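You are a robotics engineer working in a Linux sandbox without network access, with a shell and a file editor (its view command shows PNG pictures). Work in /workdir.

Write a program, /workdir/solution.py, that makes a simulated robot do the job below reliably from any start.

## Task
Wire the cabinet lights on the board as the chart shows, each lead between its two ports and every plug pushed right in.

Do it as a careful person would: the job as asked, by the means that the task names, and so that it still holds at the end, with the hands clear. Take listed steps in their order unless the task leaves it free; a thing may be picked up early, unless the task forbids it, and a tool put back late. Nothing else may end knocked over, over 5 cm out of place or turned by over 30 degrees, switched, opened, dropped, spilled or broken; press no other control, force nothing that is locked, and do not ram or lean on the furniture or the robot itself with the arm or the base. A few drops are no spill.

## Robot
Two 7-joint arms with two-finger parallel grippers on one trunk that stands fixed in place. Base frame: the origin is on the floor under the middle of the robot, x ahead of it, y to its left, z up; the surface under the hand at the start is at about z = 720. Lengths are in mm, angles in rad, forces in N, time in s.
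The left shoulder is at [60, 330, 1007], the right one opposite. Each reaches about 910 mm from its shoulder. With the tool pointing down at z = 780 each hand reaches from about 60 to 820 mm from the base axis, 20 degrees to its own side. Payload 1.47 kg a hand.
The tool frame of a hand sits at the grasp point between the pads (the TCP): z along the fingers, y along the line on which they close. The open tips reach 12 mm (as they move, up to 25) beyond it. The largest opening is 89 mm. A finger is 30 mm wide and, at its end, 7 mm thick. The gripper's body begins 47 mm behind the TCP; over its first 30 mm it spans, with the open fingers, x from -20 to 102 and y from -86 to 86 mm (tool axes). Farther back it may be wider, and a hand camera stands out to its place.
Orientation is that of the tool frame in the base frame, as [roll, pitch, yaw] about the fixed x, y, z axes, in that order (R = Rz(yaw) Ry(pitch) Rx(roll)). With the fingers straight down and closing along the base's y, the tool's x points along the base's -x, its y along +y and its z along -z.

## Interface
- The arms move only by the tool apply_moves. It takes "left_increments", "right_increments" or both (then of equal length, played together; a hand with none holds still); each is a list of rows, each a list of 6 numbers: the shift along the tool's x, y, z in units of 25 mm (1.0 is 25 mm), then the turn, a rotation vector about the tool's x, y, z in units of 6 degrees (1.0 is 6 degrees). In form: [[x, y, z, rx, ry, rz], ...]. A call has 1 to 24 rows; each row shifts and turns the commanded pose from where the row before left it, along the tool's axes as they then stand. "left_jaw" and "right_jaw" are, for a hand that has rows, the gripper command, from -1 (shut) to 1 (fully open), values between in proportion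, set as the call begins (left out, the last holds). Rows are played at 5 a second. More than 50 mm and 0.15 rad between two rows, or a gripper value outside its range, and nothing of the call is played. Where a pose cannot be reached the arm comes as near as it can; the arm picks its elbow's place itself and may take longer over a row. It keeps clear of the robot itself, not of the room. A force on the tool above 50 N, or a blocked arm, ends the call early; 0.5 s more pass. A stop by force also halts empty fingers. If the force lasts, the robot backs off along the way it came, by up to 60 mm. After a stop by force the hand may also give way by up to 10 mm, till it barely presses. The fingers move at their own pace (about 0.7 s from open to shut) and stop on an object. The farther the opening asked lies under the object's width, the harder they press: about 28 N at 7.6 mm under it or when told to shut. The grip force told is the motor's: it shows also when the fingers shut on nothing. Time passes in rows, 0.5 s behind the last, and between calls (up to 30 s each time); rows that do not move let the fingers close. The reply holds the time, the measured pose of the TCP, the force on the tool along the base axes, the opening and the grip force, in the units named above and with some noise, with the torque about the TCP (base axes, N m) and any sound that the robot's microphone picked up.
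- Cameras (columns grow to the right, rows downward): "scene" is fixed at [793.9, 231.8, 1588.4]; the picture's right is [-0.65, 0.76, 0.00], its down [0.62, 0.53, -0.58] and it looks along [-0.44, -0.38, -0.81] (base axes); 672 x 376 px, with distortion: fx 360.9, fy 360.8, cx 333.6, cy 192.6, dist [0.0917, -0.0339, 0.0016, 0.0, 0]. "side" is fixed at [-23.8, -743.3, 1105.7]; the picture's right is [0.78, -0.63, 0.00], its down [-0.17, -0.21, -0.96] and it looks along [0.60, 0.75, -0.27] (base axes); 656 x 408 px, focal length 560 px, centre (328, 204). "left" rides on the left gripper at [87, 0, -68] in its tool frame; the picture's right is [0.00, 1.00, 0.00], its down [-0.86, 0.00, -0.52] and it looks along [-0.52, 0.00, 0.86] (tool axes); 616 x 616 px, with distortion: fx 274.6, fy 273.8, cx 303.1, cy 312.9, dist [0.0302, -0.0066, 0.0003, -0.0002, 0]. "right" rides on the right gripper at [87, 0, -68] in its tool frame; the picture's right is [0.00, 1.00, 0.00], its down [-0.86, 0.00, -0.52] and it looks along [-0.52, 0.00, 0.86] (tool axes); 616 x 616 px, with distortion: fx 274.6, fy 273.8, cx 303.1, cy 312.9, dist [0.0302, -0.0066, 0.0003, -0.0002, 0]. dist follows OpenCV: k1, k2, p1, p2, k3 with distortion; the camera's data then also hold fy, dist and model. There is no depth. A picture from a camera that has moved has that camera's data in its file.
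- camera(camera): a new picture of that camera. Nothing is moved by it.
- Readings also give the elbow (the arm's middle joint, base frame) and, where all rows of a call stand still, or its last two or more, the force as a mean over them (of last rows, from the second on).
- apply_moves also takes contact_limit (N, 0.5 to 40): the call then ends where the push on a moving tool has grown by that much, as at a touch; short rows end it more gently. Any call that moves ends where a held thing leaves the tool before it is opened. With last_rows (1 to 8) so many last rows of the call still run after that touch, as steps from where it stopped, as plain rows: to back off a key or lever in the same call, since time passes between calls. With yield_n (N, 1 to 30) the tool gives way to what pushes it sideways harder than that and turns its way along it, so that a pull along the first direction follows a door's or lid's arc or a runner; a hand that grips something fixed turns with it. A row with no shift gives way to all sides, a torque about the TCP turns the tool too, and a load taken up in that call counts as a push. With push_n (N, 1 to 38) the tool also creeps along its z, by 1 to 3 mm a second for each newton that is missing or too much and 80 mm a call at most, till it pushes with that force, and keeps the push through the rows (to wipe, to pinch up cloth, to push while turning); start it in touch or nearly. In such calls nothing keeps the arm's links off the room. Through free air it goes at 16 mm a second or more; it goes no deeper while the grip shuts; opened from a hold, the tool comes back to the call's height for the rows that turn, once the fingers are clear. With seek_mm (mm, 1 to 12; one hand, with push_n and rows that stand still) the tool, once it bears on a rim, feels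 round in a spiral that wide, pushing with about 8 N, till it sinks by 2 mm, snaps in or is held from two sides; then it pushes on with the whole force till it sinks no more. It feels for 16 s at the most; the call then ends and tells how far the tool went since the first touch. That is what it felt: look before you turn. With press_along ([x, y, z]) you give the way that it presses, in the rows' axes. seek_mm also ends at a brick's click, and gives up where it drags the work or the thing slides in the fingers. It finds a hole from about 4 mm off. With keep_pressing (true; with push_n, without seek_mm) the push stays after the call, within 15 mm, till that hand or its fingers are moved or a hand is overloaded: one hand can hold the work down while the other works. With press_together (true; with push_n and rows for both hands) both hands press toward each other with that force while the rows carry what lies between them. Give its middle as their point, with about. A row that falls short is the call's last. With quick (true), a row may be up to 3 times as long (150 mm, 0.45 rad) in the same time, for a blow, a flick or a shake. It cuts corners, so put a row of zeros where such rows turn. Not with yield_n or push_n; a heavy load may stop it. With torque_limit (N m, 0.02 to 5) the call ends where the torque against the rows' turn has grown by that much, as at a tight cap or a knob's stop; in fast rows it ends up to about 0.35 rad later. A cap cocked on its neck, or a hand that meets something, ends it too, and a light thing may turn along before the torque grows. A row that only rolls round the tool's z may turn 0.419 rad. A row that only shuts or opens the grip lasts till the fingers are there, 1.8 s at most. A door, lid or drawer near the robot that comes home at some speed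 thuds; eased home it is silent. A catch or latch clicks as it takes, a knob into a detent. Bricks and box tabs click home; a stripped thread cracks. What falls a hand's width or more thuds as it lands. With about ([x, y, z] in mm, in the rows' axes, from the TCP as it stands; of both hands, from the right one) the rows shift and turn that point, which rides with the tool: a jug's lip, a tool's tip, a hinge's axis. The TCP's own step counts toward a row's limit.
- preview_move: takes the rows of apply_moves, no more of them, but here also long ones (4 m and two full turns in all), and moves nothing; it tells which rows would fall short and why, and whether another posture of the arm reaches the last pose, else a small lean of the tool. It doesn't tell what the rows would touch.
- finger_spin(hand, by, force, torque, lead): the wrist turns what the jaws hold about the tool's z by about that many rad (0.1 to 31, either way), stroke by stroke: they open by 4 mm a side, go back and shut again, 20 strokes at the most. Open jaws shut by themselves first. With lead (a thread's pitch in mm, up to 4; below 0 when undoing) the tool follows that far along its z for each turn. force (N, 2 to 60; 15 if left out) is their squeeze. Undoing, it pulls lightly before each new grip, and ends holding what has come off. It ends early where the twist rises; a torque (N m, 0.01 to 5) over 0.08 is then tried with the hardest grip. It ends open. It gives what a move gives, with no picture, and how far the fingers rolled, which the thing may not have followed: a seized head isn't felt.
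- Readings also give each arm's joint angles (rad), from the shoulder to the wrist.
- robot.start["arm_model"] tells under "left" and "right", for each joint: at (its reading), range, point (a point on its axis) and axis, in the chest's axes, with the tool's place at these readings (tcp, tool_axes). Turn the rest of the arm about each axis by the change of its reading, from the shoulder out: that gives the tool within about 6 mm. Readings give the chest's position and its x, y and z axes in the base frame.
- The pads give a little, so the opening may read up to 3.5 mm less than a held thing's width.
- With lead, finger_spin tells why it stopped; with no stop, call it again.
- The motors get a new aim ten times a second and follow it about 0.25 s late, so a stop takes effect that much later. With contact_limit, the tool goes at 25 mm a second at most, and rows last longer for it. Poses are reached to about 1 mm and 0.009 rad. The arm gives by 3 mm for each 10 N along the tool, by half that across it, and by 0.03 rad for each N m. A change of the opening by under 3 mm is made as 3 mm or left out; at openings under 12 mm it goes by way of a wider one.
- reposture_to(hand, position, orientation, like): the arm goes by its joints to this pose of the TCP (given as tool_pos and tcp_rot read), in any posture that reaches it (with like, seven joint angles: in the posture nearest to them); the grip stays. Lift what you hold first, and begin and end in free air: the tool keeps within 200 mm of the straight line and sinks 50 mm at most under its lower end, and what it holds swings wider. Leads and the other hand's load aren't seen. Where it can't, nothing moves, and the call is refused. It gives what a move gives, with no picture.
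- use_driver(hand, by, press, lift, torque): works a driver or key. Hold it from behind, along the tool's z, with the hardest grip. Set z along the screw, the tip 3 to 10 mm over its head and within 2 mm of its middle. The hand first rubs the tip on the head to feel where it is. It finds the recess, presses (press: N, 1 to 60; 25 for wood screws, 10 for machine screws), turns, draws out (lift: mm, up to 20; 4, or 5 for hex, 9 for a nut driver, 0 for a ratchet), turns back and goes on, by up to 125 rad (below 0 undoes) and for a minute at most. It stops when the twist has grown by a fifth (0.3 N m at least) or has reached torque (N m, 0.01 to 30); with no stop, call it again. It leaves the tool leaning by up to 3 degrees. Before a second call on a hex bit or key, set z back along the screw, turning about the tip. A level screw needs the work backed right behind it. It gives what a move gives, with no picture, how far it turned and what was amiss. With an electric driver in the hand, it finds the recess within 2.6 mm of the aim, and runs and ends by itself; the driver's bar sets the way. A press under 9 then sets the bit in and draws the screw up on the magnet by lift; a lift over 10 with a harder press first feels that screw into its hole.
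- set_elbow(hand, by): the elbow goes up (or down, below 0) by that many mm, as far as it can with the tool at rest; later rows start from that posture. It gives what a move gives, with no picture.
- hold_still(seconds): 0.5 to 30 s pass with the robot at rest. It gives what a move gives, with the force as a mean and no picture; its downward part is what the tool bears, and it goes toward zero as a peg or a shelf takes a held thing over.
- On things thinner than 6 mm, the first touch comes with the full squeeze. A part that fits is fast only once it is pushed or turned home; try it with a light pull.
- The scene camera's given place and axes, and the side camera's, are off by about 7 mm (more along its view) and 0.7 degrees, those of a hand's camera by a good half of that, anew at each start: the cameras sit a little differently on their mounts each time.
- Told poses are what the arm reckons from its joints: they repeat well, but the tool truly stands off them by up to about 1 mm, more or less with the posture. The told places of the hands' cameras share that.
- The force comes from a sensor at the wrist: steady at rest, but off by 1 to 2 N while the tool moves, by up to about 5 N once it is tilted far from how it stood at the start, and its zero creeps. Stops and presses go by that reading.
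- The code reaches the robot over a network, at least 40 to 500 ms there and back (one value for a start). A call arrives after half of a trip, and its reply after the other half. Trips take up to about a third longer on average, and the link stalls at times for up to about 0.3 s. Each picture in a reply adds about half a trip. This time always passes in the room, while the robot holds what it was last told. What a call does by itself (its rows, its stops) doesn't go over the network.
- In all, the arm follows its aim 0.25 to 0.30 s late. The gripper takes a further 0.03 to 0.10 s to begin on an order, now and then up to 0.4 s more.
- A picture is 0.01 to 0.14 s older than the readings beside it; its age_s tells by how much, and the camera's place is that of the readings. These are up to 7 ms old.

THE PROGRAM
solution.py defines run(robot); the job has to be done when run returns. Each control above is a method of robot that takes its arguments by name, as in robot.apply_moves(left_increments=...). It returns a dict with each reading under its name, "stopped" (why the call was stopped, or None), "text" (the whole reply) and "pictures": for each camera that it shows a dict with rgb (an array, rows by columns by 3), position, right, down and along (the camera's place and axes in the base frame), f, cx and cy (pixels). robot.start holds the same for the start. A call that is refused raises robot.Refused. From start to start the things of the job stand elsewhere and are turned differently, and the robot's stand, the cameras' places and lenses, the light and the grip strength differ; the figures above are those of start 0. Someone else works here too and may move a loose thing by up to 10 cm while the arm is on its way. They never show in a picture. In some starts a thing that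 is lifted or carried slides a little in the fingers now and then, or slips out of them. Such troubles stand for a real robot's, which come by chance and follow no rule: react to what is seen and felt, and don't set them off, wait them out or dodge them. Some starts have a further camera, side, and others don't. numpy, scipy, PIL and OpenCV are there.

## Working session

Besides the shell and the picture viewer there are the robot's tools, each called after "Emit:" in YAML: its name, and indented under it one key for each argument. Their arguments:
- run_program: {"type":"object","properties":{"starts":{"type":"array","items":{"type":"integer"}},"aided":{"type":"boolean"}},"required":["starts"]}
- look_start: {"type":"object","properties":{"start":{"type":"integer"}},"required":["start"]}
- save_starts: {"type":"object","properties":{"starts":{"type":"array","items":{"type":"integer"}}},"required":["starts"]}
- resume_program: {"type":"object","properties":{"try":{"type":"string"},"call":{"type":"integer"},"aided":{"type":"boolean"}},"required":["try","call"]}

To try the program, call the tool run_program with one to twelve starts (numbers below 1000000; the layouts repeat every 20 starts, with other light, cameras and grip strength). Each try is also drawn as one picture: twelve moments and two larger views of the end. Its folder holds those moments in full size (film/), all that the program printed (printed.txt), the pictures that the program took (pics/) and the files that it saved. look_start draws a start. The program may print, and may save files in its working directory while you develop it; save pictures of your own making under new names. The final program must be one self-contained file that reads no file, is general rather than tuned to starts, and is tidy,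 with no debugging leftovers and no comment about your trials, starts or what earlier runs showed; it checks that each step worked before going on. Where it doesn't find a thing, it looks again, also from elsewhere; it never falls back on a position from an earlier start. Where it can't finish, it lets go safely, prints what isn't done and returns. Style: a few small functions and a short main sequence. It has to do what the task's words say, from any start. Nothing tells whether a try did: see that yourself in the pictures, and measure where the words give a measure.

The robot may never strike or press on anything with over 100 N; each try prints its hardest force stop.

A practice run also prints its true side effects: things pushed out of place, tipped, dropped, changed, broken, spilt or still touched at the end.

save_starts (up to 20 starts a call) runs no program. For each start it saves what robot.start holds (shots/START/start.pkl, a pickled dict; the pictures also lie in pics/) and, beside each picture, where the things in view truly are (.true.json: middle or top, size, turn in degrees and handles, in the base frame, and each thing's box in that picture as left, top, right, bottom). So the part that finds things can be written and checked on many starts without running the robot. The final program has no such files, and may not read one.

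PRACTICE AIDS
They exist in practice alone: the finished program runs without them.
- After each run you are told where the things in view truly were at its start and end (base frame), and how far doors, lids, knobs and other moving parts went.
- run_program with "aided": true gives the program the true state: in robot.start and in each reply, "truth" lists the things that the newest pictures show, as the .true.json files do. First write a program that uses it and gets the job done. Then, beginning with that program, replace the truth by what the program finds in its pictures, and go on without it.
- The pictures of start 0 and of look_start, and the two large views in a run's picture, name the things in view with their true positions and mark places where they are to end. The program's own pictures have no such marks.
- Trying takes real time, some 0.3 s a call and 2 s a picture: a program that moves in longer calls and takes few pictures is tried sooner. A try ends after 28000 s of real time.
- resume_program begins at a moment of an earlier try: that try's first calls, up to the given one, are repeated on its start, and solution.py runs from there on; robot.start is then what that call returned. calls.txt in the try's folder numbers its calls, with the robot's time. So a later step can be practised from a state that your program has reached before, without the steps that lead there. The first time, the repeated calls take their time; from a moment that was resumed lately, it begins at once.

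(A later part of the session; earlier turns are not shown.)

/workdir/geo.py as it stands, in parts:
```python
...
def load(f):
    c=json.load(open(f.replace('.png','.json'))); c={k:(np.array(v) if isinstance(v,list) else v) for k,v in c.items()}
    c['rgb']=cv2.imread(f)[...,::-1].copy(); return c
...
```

View /workdir/v/a.png

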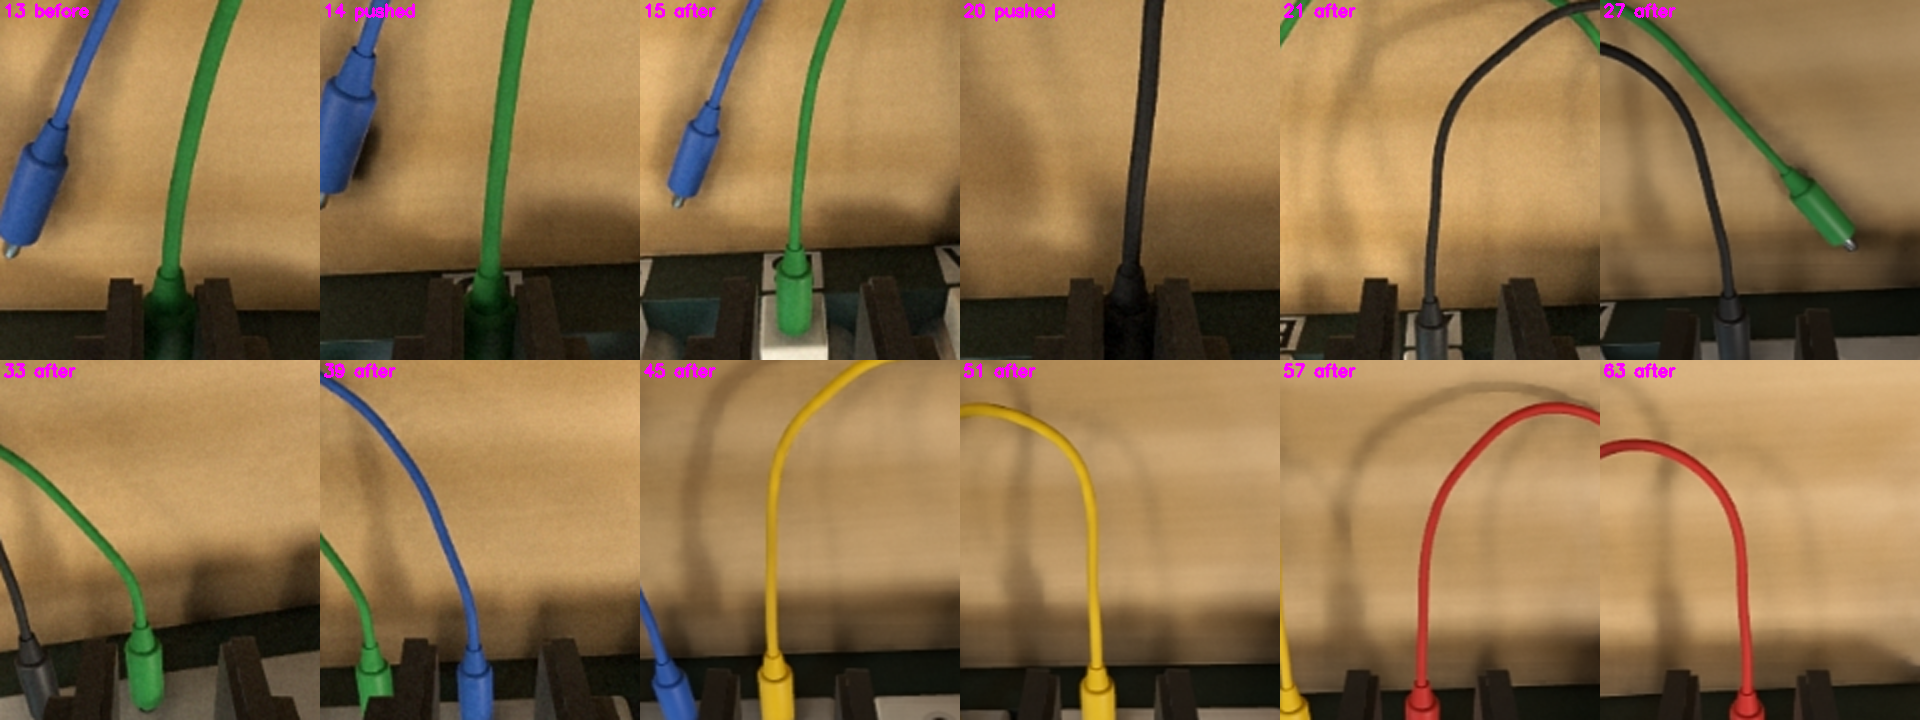

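```bash
cd /workdir && ls && cat core1.py && tail -n 80 solution.py
```

```text
core1.py
geo.py
lib0.py
mont.py
pics
prof.py
runs
shots
show.py
solution.py
start0
t1.py
t2.py
t3.py
t4.py
t5.py
t6.py
v
import pickle, time
import cv2
import numpy as np
from scipy import ndimage
from scipy.optimize import least_squares
from scipy.spatial.transform import Rotation
np.set_printoptions(precision=1,suppress=True,linewidth=200)
LOG=open('log.txt','w')
def log(*a): print(*a,file=LOG,flush=True)
def extra(r): return [l for l in r['text'].split('\n') if not l.startswith(('left_','right_','chest','clock')) and 'joints allow' not in l]
TOP, FACE, PORT_Z = 732.0, 75.0, 777.0
PORT_Y = np.array([225,160,110,47,9,-29,-67,-140,-212,-284.])
DOWN = np.diag([-1.0, 1.0, -1.0])
def turn(yaw=0.0, pitch=0.0, roll=0.0):
    return Rotation.from_euler("ZXY", [yaw, roll, -pitch], degrees=True).as_matrix()
def rotmat(v): return Rotation.from_rotvec(v).as_matrix()
class View:
    def __init__(s, pic, tool):
        s.rgb = pic["rgb"]; s.pic = pic; s.tool = tool
        s.K = np.array([[pic["f"],0,pic["cx"]],[0,pic.get("fy",pic["f"]),pic["cy"]],[0,0,1]])
        s.dist = np.array(pic.get("dist", np.zeros(5)), float)
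        s.mount(np.zeros(6))
    def mount(s, m):
        s.pos = s.pic["position"] + s.tool @ m[:3]
        s.axes = np.array([s.pic[k] for k in ("right","down","along")]) @ rotmat(s.tool @ m[3:]).T
        return s
    def project(s, P):
        q = (P - s.pos) @ s.axes.T
        x, y = (q[..., k] / np.maximum(q[..., 2], 1e-3) for k in (0, 1))
        k1,k2,p1,p2,k3 = s.dist; r = np.minimum(x*x+y*y, 4); g = 1+r*(k1+r*(k2+r*k3))
        return np.stack([s.K[0,0]*(x*g+2*p1*x*y+p2*(r+2*x*x))+s.K[0,2], s.K[1,1]*(y*g+p1*(r+2*y*y)+2*p2*x*y)+s.K[1,2]],-1)
    def sample(s, img, P):
        m = s.project(P).clip(-1e4,1e4).astype(np.float32)
        return cv2.remap(img, m[...,0], m[...,1], cv2.INTER_LINEAR)
class Board:
    def __init__(s, x, y, yaw): s.o, s.yaw, s.R = np.array([x,y,0.]), yaw, turn(yaw)
    def at(s, P): return s.o + np.asarray(P,float) @ s.R.T
    def local(s, P): return (P - s.o) @ s.R
class Arm:
    def __init__(s, robot, side):
        s.robot, s.side, s.sign = robot, side, 1 if side=="left" else -1
        s.m = np.zeros(6); s.read(robot.start); s.cp, s.cR = s.p, s.R
    def read(s, r):
        s.r = r
        s.p = np.array(r[s.side+'_tool_pos'], float)
        s.R = Rotation.from_euler('xyz', r[s.side+'_tcp_rot']).as_matrix()
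        s.F = np.array(r[s.side+'_wrist_force'], float)
        s.gap = r[s.side+'_finger_gap']
        return r
    def play(s, rows, gap=None, **kw):
        if gap is not None: kw[s.side+'_jaw'] = float(np.clip(gap/44.4-1,-1,1))
        return s.read(s.robot.apply_moves(**{s.side+'_increments': np.array(rows,float).tolist()}, **kw))
    def go(s, p, R=None, step=30, gap=None, **kw):
        p = np.array(p, float); R = s.cR if R is None else R
        rv = Rotation.from_matrix(s.cR.T @ R).as_rotvec()
        n = int(max(1, np.ceil(np.linalg.norm(p-s.cp)/step), np.ceil(np.linalg.norm(rv)/0.12)))
        rows = [[*((s.cR @ rotmat(rv*i/n)).T @ (p-s.cp)/n/25), *(np.degrees(rv/n)/6)] for i in range(n)]
        for i in range(0, n, 24):
            r = s.play(rows[i:i+24], gap, **kw)
            if r['stopped']: break
        s.cp, s.cR = (s.p, R) if r['stopped'] else (p, R)
        if np.linalg.norm(s.p-p)>3 and np.linalg.norm(s.F)<4 and not r['stopped']:
            s.cp,s.cR=s.p,s.R; log('SHORT',extra(r))
        log('go', s.side, p, 'err', s.p-p, np.degrees(Rotation.from_matrix(s.R@R.T).as_rotvec()), 'F', s.F, 'gap', s.gap, (r['stopped'] or '')[:70], r['clock'], np.array(r[s.side+'_joint angles']))
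        return r
    def settle(s,p,R,like=(-0.5,0.6,0.9,2.0,-0.5,1.0,-2.4)):
        r=s.read(s.robot.reposture_to(hand=s.side,position=[float(v) for v in p],orientation=Rotation.from_matrix(R).as_euler('xyz').tolist(),like=list(like)))
        s.cp,s.cR=np.array(p,float),R
        log('settle',s.side,s.cp,s.p-p,r[s.side+'_joint angles'],r[s.side+'_elbow'],r['clock'],extra(r))
    def look(s):
        return View(s.robot.camera(camera=s.side)["pictures"][s.side], s.R).mount(s.m)
def find_board(views):
    step=3.
    g=np.stack(np.meshgrid(np.arange(0,1000,step),np.arange(-750,750,step),[TOP],indexing='ij'),-1)[:,:,0]
    s=0
    for v in views:
        hsv=cv2.cvtColor(cv2.GaussianBlur(v.rgb,(0,0),1),cv2.COLOR_RGB2HSV)
        wood=(hsv[...,0]>=13)&(hsv[...,0]<=27)&(hsv[...,1]>70)&(hsv[...,2]>70)
        s=s+v.sample(np.where(wood,1,-1).astype(np.float32),g)
    s=s.clip(-1,1); best=(-1,)
    u,v=np.meshgrid(np.arange(-110,111)*step,np.arange(-130,131)*step,indexing='ij')
    for a in np.radians(np.arange(-20,20.1,1)):
        x,y=np.cos(a)*u+np.sin(a)*v,-np.sin(a)*u+np.cos(a)*v
        k=((x>-145)&(x<75)&(abs(y)<330)).astype(np.float32)
        r=cv2.filter2D(s,-1,k/k.sum(),borderType=cv2.BORDER_CONSTANT)
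        i=np.unravel_index(r.argmax(),r.shape)
        if r[i]>best[0]: best=(r[i],g[i],a)
    return Board(*best[1][:2],np.degrees(best[2]))
def find_hole(view, board, i, reach=16, res=.4):
    n=int((reach+8)/res); g=np.arange(-n,n+1)*res
    k=np.arange(-17,18)*res; r=np.hypot(*np.meshgrid(k,k)); ang=np.arctan2(*np.meshgrid(k,k))
    inner=(r<2.8).astype(np.float32); inner/=inner.sum()
    sect=[((r>4.3)&(r<6.2)&(np.cos(ang-a)>.9)).astype(np.float32) for a in np.arange(8)*np.pi/4]
    L=np.log(view.rgb.astype(np.float32).mean(2)+10); y=PORT_Y[i]
    P=board.at(np.stack(np.broadcast_arrays(FACE,y+g[None,:],PORT_Z+g[:,None]),-1))
    m=view.project(P); v=P[n,n]-view.pos; v/=np.linalg.norm(v)
    if m.min()<3 or m.max()>612 or v@board.R[:,0]<0.3: return None
    I=view.sample(L,P)
    mid=cv2.filter2D(I,-1,inner); S=np.array([cv2.filter2D(I,-1,s/s.sum()) for s in sect])
    sc=S.min(0)-mid-0.5*(S.max(0)-S.min(0)); sc[np.hypot(*np.meshgrid(g,g))>reach]=-1
    j=np.unravel_index(sc.argmax(),sc.shape)
    if sc[j]<0.03: return None
    cy,cx=j
    for it in range(3):
        rr=np.hypot(*np.meshgrid(np.arange(2*n+1)-cx,np.arange(2*n+1)-cy))*res
        w=np.clip((S.mean(0)[j]-I)/(S.mean(0)[j]-mid[j])*2-.5,0,1)*(rr<5)
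        cy,cx=ndimage.center_of_mass(w)
    return view.project(board.at([FACE,y+(cx-n)*res,PORT_Z+(cy-n)*res]))
def park(a,board): a.go(board.at([-50,a.sign*280,980]),board.R@turn(a.sign*10,10)@DOWN)
def survey(robot):
    arms=[Arm(robot,'left'),Arm(robot,'right')]
    board=find_board([View(robot.start['pictures'][a.side],a.R) for a in arms])
    for a in arms: a.settle(board.at([-50,a.sign*280,980]),board.R@turn(a.sign*10,10)@DOWN)
    views=[]
    for k,a in enumerate(arms):
        s=a.sign; yc=s*105
        for (x,y,z,yaw,pitch,roll) in [(45,-40,850,-20,15,0),(45,-40,850,0,15,-25),(20,0,820,0,35,0),(45,30,850,0,15,25),(50,30,850,30,15,0),(70,60,860,0,0,0)]:
            a.go(board.at([x,yc+s*y,z]),board.R@turn(s*yaw,pitch,s*roll)@DOWN,gap=22)
            views.append((k,a.look()))
        park(a,board)
    x=np.r_[np.zeros(12),board.o[:2],board.yaw,0]
    for reach in (18,5):
        obs=[(k,v,[(i,uv) for i in range(10) for uv in [find_hole(v,board,i,reach)] if uv is not None]) for k,v in views]
        def res(x):
            b=Board(*x[12:15]); r=[x[:12]/np.array([10,10,10,.02,.02,.02]*2),[x[15]/1]]
            for k,v,hs in obs:
                v.mount(x[6*k:6*k+6])
                r+=[v.project(b.at([FACE,PORT_Y[i],PORT_Z+x[15]]))-uv for i,uv in hs]
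            return np.concatenate(r)
        sol=least_squares(res,x,loss='cauchy',f_scale=1,x_scale='jac'); x=sol.x; res(x); board=Board(*x[12:15])
        log('cal',x*np.r_[[1,1,1,57,57,57]*2,1,1,1,1],len(sol.fun)//2,np.median(abs(sol.fun)),(abs(sol.fun)>2).sum())
    for k,a in enumerate(arms): a.m=x[6*k:6*k+6]
    return arms,board

DATA=[]
def plugs(T,board): return [(t['name'][:3],board.local(np.array(t['centre'])).round().tolist(),t['yaw']+90-round(board.yaw),t['tilt']) for t in T if 'plug' in t['name']]
def shot(a,tag,board):
    r=a.robot.camera(camera=a.side); v=View(r['pictures'][a.side],a.R).mount(a.m)
    T=r['truth']
    log('shot',len(DATA),tag,' '.join(f"{n}({p[0]:.0f},{p[1]:.0f},{p[2]:.0f};{y:.0f},{t})" for n,p,y,t in plugs(T,board)))
    DATA.append(dict(side=a.side,tag=tag,p=a.p,R=a.R,gap=a.gap,m=a.m,pic=v.pic,T=T,board=(*board.o[:2],board.yaw)))
    pickle.dump(DATA,open('data.pkl','wb'))
    return T
def tcp(board,shoulder,yaw=0,pitch=7):
    R=board.R@turn(yaw,pitch)@DOWN
    tip=board.at(np.array(shoulder)+turn(yaw)@[-18,0,-3.4])
    return tip-R[:,2]*24.4,R
def where(a,board): return board.local(a.p-tcp(board,[0,0,0])[0]+board.o)
def pick(a,board,col,y):
    a.go(*tcp(board,[50,y,850]),gap=24)
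    T=shot(a,'find '+col,board)
    n,p,yaw,t=min([q for q in plugs(T,board) if q[0]==col[:3] and q[1][2]<770],key=lambda q:abs(q[1][1]-y))
    sh=np.array(p)+turn(yaw)@[15.3,0,0]
    a.go(*tcp(board,sh+[0,0,60],yaw)); shot(a,'above',board)
    a.go(*tcp(board,sh+[0,0,10],yaw))
    a.go(*tcp(board,[*sh[:2],738.5],yaw),step=4,contact_limit=5)
    a.play([[0]*6],gap=0); log('gap',a.gap)
    shot(a,'held',board)
    return sh,yaw
def carry(a,board,sh,yaw,y,z):
    a.go(*tcp(board,[*sh[:2],z],yaw)); a.go(*tcp(board,[45,y,z]),step=20)
def insert(a,board,y,**kw):
    a.go(*tcp(board,[58,y,777.3]));shot(a,'before',board)
    a.go(*tcp(board,[64,y,777.3]))
    r=a.play([[0]*6]*kw.pop('n',5),press_along=(a.cR.T@board.R[:,0]).tolist(),**kw)
    log('PUSH',kw,where(a,board),a.F,r['clock'],r['stopped'],extra(r)); shot(a,'pushed',board)
    r=a.play([[0]*6]*2); log('  rest',where(a,board),a.F)
    a.play([[0]*6],gap=22); log('  open',where(a,board),a.F); a.cp=a.p
    a.go(*tcp(board,[70,y,830])); shot(a,'after',board)

def hold(h,board,y,x=-125):
    R=board.R@turn(h.sign*10,0,-h.sign*10)@DOWN
    h.go(board.at([x,y,830]),R,gap=0); h.go(board.at([x,y,766]),R)
    h.go(board.at([x,y,745]),R,step=3,contact_limit=5)
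    r=h.play([[0]*6]*8,push_n=38,keep_pressing=True); log('HOLD',board.local(h.p),h.F,r['clock'],extra(r))
def unhold(h,board):
    h.cp=h.p; h.go(h.p+[0,0,80]); park(h,board)
    views=[]
    for k,a in enumerate(arms):
        s=a.sign; yc=s*105
        for (x,y,z,yaw,pitch,roll) in [(45,-40,850,-20,15,0),(45,-40,850,0,15,-25),(20,0,820,0,35,0),(45,30,850,0,15,25),(50,30,850,30,15,0),(70,60,860,0,0,0)]:
            a.go(board.at([x,yc+s*y,z]),board.R@turn(s*yaw,pitch,s*roll)@DOWN,gap=22)
            views.append((k,a.look()))
        park(a,board)
    x=np.r_[np.zeros(12),board.o[:2],board.yaw,0]
    for reach in (18,5):
        obs=[(k,v,[(i,uv) for i in range(10) for uv in [find_hole(v,board,i,reach)] if uv is not None]) for k,v in views]
        def res(x):
            b=Board(*x[12:15]); r=[x[:12]/np.array([10,10,10,.02,.02,.02]*2),[x[15]/1]]
            for k,v,hs in obs:
                v.mount(x[6*k:6*k+6])
                r+=[v.project(b.at([FACE,PORT_Y[i],PORT_Z+x[15]]))-uv for i,uv in hs]
            return np.concatenate(r)
        sol=least_squares(res,x,loss='cauchy',f_scale=1,x_scale='jac'); x=sol.x; res(x); board=Board(*x[12:15])
        log('cal',x*np.r_[[1,1,1,57,57,57]*2,1,1,1,1],len(sol.fun)//2,np.median(abs(sol.fun)),(abs(sol.fun)>2).sum())
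    for k,a in enumerate(arms): a.m=x[6*k:6*k+6]
    return arms,board

DATA=[]
def plugs(T,board): return [(t['name'][:3],board.local(np.array(t['centre'])).round().tolist(),t['yaw']+90-round(board.yaw),t['tilt']) for t in T if 'plug' in t['name']]
def shot(a,tag,board):
    r=a.robot.camera(camera=a.side); v=View(r['pictures'][a.side],a.R).mount(a.m)
    T=r['truth']
    log('shot',len(DATA),tag,' '.join(f"{n}({p[0]:.0f},{p[1]:.0f},{p[2]:.0f};{y:.0f},{t})" for n,p,y,t in plugs(T,board)))
    DATA.append(dict(side=a.side,tag=tag,p=a.p,R=a.R,gap=a.gap,m=a.m,pic=v.pic,T=T,board=(*board.o[:2],board.yaw)))
    pickle.dump(DATA,open('data.pkl','wb'))
    return T
def tcp(board,shoulder,yaw=0,pitch=7):
    R=board.R@turn(yaw,pitch)@DOWN
    tip=board.at(np.array(shoulder)+turn(yaw)@[-18,0,-3.4])
    return tip-R[:,2]*24.4,R
def where(a,board): return board.local(a.p-tcp(board,[0,0,0])[0]+board.o)
def pick(a,board,col,y):
    a.go(*tcp(board,[50,y,850]),gap=24)
    T=shot(a,'find '+col,board)
    n,p,yaw,t=min([q for q in plugs(T,board) if q[0]==col[:3] and q[1][2]<770],key=lambda q:abs(q[1][1]-y))
    sh=np.array(p)+turn(yaw)@[15.3,0,0]
    a.go(*tcp(board,sh+[0,0,60],yaw)); shot(a,'above',board)
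    a.go(*tcp(board,sh+[0,0,10],yaw))
    a.go(*tcp(board,[*sh[:2],738.5],yaw),step=4,contact_limit=5)
    a.play([[0]*6],gap=0); log('gap',a.gap)
    shot(a,'held',board)
    return sh,yaw
def carry(a,board,sh,yaw,y,z):
    a.go(*tcp(board,[*sh[:2],z],yaw)); a.go(*tcp(board,[45,y,z]),step=20)
def insert(a,board,y,**kw):
    a.go(*tcp(board,[58,y,777.3]));shot(a,'before',board)
    a.go(*tcp(board,[64,y,777.3]))
    r=a.play([[0]*6]*kw.pop('n',5),press_along=(a.cR.T@board.R[:,0]).tolist(),**kw)
    log('PUSH',kw,where(a,board),a.F,r['clock'],r['stopped'],extra(r)); shot(a,'pushed',board)
    r=a.play([[0]*6]*2); log('  rest',where(a,board),a.F)
    a.play([[0]*6],gap=22); log('  open',where(a,board),a.F); a.cp=a.p
    a.go(*tcp(board,[70,y,830])); shot(a,'after',board)

def hold(h,board,y,x=-125):
    R=board.R@turn(h.sign*10,0,-h.sign*10)@DOWN
    h.go(board.at([x,y,830]),R,gap=0); h.go(board.at([x,y,766]),R)
    h.go(board.at([x,y,745]),R,step=3,contact_limit=5)
    r=h.play([[0]*6]*8,push_n=38,keep_pressing=True); log('HOLD',board.local(h.p),h.F,r['clock'],extra(r))
def unhold(h,board):
    h.cp=h.p; h.go(h.p+[0,0,80]); park(h,board)
def run(robot):
    (L,R),board=survey(robot)
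    for a,h,col,y0,y,yh in((R,L,'blue',-305,-284,-20),(L,R,'red',235,160,-30)):
        sh,yaw=pick(a,board,col,y0); carry(a,board,sh,yaw,y,790)
        a.go(*tcp(board,[58,y,777.3])); hold(h,board,yh); shot(a,'before',board)
        for x in list(np.arange(64,100,1.5))+list(np.arange(-1,-30,-1.5)):
            if x<0: x=top+x*1.5
            elif -a.F[0]>36: continue
            else: top=x
            r=a.go(*tcp(board,[x,y,777.3])); h.read(r)
            log('   at',x,where(a,board),a.F,np.array(r[a.side+'_moment'])*10,'h',board.local(h.p),h.F,extra(r))
            if x==top and -a.F[0]>36: shot(a,'pushed',board)
            if where(a,board)[0]<64 and x<top: break
        shot(a,'pulled',board)
        a.go(*tcp(board,[45,y,777.3])); unhold(h,board)
        a.play([[0]*6],gap=24); a.go(*tcp(board,[50,y,850])); shot(a,'dropped',board); park(a,board)
```

```bash
cd /workdir && cat geo.py show.py prof.py mont.py; ls runs runs/006* | head -80
```

```text
import numpy as np, cv2, pickle, json, glob
from scipy.spatial.transform import Rotation as Rot
from mont import mont
def rz(a): return Rot.from_euler('z', a).as_matrix()
def load(f):
    c=json.load(open(f.replace('.png','.json'))); c={k:(np.array(v) if isinstance(v,list) else v) for k,v in c.items()}
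    c['rgb']=cv2.imread(f)[...,::-1].copy(); return c
def KD(c): return np.array([[c['f'],0,c['cx']],[0,c.get('fy',c['f']),c['cy']],[0,0,1]]), np.array(c.get('dist',np.zeros(5)),float)
def axes(c): return np.array([c['right'],c['down'],c['along']])
def proj(c,P):
    P=np.asarray(P,float); q=(P-c['position'])@axes(c).T
    x,y=q[...,0]/q[...,2],q[...,1]/q[...,2]
    K,(k1,k2,p1,p2,k3)=KD(c); r=x*x+y*y; g=1+k1*r+k2*r*r+k3*r**3
    return np.stack([K[0,0]*(x*g+2*p1*x*y+p2*(r+2*x*x))+K[0,2],K[1,1]*(y*g+p1*(r+2*y*y)+2*p2*x*y)+K[1,2]],-1)
def ray(c,uv):
    K,D=KD(c); n=cv2.undistortPoints(np.array(uv,float).reshape(-1,1,2),K,D).reshape(-1,2)
    return np.c_[n,np.ones(len(n))]@axes(c)
def rect(c,o,u,v,nu,nv):
    P=o+np.arange(nu)[None,:,None]*u+np.arange(nv)[:,None,None]*v
    m=proj(c,P).astype(np.float32)
    return cv2.remap(c['rgb'],m[...,0],m[...,1],cv2.INTER_CUBIC)
def tri(cs,uvs):
    A=np.zeros((3,3));b=np.zeros(3)
    for c,uv in zip(cs,uvs):
        d=ray(c,uv)[0]; d/=np.linalg.norm(d); M=np.eye(3)-np.outer(d,d); A+=M;b+=M@c['position']
    return np.linalg.solve(A,b)
def truth(s):
    T={}
    for f in glob.glob(f'shots/{s}/pics/*.true.json'):
        for t in json.load(open(f))['things']: T[(t['name'],tuple(t['centre']))]=t
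    T=list(T.values())
    b=[t for t in T if t['name']=='lighting board'][0]
    P=np.array([t['centre'] for t in T if 'plug' in t['name']])
    a=-np.arctan(np.polyfit(P[:,1],P[:,0],1)[0])
    return np.array([*b['centre'][:2],0.]), rz(a), T
import sys,pickle,cv2
from mont import mont
D=pickle.load(open(sys.argv[1]+'/data.pkl','rb'))
idx=eval(sys.argv[2]); cols=int(sys.argv[3]); s=float(sys.argv[4]); crop=eval(sys.argv[5]) if len(sys.argv)>5 else (0,616,0,616)
ims=[]
for i in idx:
    im=D[i]['pic']['rgb'][crop[0]:crop[1],crop[2]:crop[3],::-1].copy()
    im=cv2.resize(im,None,fx=s,fy=s,interpolation=cv2.INTER_CUBIC if s>1 else cv2.INTER_AREA)
    cv2.putText(im,f"{i} {D[i]['tag']}",(3,16),0,.55,(255,0,255),2); ims.append(im)
mont(ims,cols,'v/a.png')
import sys,re
for R in sys.argv[1:]:
    print(R)
    for l in open(R+'/log.txt'):
        if l.startswith('HOLD'): print('\n'+l[:110])
        if l.startswith('   at'):
            n=[float(x) for x in re.findall(r'-?\d+\.\d*',l)]
            ev=re.findall(r'heard: (\w+)',l)
            print(f"{n[0]:.0f}:{n[1]:.1f}/{n[3]-777:.1f}({-n[4]:.0f},{n[5]:.0f},{n[6]:.0f}){ev[0].upper() if ev else ''}",end=' ')
    print()
import sys, cv2, numpy as np
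def mont(ims, cols, out, s=1):
    h=max(i.shape[0] for i in ims); w=max(i.shape[1] for i in ims)
    rows=(len(ims)+cols-1)//cols
    M=np.zeros((rows*h,cols*w,3),np.uint8)
    for k,i in enumerate(ims):
        if i.ndim==2: i=np.dstack([i]*3)
        M[k//cols*h:k//cols*h+i.shape[0],k%cols*w:k%cols*w+i.shape[1]]=i
    if s!=1: M=cv2.resize(M,None,fx=s,fy=s,interpolation=cv2.INTER_CUBIC if s>1 else cv2.INTER_AREA)
    cv2.imwrite(out,M)
if __name__=='__main__':
    mont([cv2.imread(f) for f in sys.argv[4:]],int(sys.argv[2]),sys.argv[1],float(sys.argv[3]))
runs:
002_start0
003_start0
003_start10
003_start11
003_start2
003_start6
003_start7
004_start0
005_start0
006_start0
006_start1
006_start10

runs/006_start0:
calls.txt
data.pkl
film
film.png
log.txt
pics
printed.txt
solution.py

runs/006_start1:
calls.txt
data.pkl
film
film.png
log.txt
pics
printed.txt
solution.py

runs/006_start10:
calls.txt
data.pkl
film
film.png
log.txt
pics
printed.txt
solution.py
```

View /workdir/runs/005_start0/film.png

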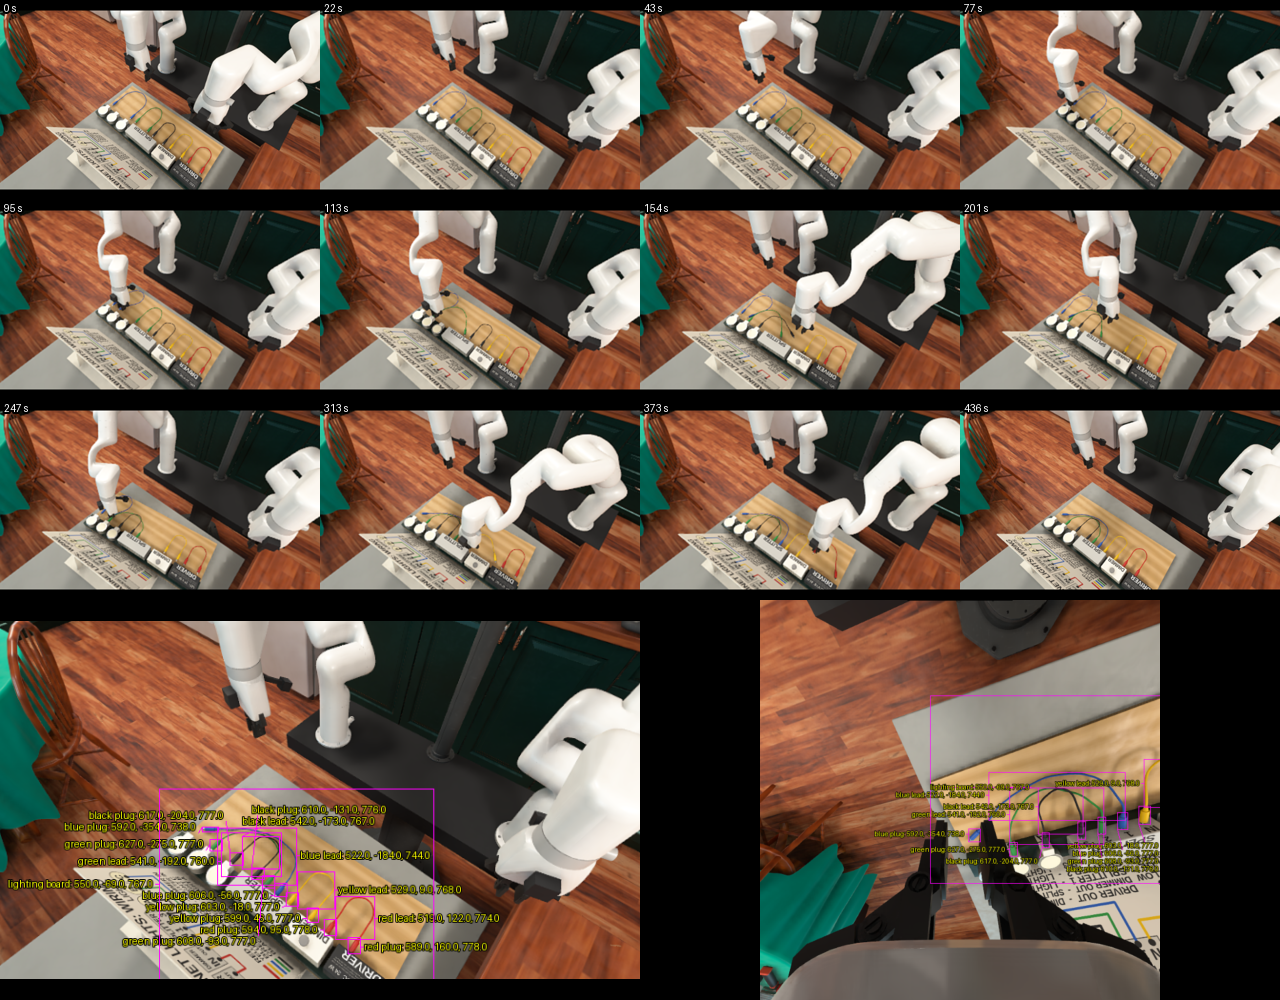

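```bash
cd /workdir && python -c "
import pickle
D=pickle.load(open('runs/005_start0/data.pkl','rb'))
print([(i,d['side'][0],d['tag']) for i,d in enumerate(D)])
print(D[0]['T'][:6])
"; python show.py runs/005_start0 "range(0,9)" 3 0.8; nproc; free -g
```

```text
[(0, 'r', 'find blue'), (1, 'r', 'above'), (2, 'r', 'held'), (3, 'r', 'before'), (4, 'r', 'pushed'), (5, 'r', 'after'), (6, 'r', 'find blue'), (7, 'r', 'above'), (8, 'r', 'held'), (9, 'r', 'parked'), (10, 'r', 'find green'), (11, 'r', 'above'), (12, 'r', 'held'), (13, 'r', 'before'), (14, 'r', 'pushed'), (15, 'r', 'after'), (16, 'r', 'find black'), (17, 'r', 'above'), (18, 'r', 'held'), (19, 'r', 'before'), (20, 'r', 'pushed'), (21, 'r', 'after'), (22, 'l', 'find black'), (23, 'l', 'above'), (24, 'l', 'held'), (25, 'l', 'before'), (26, 'l', 'pushed'), (27, 'l', 'after'), (28, 'r', 'find green'), (29, 'r', 'above'), (30, 'r', 'held'), (31, 'r', 'before'), (32, 'r', 'pushed'), (33, 'r', 'after'), (34, 'r', 'find blue'), (35, 'r', 'above'), (36, 'r', 'held'), (37, 'r', 'before'), (38, 'r', 'pushed'), (39, 'r', 'after'), (40, 'l', 'find yellow'), (41, 'l', 'above'), (42, 'l', 'held'), (43, 'l', 'before'), (44, 'l', 'pushed'), (45, 'l', 'after'), (46, 'l', 'find yellow'), (47, 'l', 'above'), (48, 'l', 'held'), (49, 'l', 'before'), (50, 'l', 'pushed'), (51, 'l', 'after'), (52, 'l', 'find red'), (53, 'l', 'above'), (54, 'l', 'held'), (55, 'l', 'before'), (56, 'l', 'pushed'), (57, 'l', 'after'), (58, 'l', 'find red'), (59, 'l', 'above'), (60, 'l', 'held'), (61, 'l', 'before'), (62, 'l', 'pushed'), (63, 'l', 'after'), (64, 'l', 'end'), (65, 'r', 'end')]
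[{'name': 'red lead', 'centre': [420.0, 201.0, 735.0], 'corners': [[394.0, 176.0, 734.0], [472.0, 166.0, 738.0], [471.0, 236.0, 738.0], [391.0, 226.0, 734.0]], 'top_z': 738.0}, {'name': 'red plug', 'centre': [492.0, 237.0, 738.0], 'size': [12.0, 12.0, 46.0], 'yaw': -89.0, 'tilt': 90, 'foot_top_z': [732.0, 744.0]}, {'name': 'red plug', 'centre': [493.0, 167.0, 738.0], 'size': [12.0, 12.0, 46.0], 'yaw': -89.0, 'tilt': 90, 'foot_top_z': [732.0, 744.0]}, {'name': 'yellow lead', 'centre': [422.0, 91.0, 735.0], 'corners': [[395.0, 65.0, 734.0], [474.0, 56.0, 738.0], [473.0, 126.0, 738.0], [393.0, 116.0, 734.0]], 'top_z': 738.0}, {'name': 'yellow plug', 'centre': [494.0, 127.0, 738.0], 'size': [12.0, 12.0, 46.0], 'yaw': -89.0, 'tilt': 90, 'foot_top_z': [732.0, 744.0]}, {'name': 'yellow plug', 'centre': [495.0, 57.0, 738.0], 'size': [12.0, 12.0, 46.0], 'yaw': -89.0, 'tilt': 90, 'foot_top_z': [732.0, 744.0]}]
2
               total        used        free      shared  buff/cache   available
Mem:               3           0           3           0           0           3
Swap:              0           0           0
```

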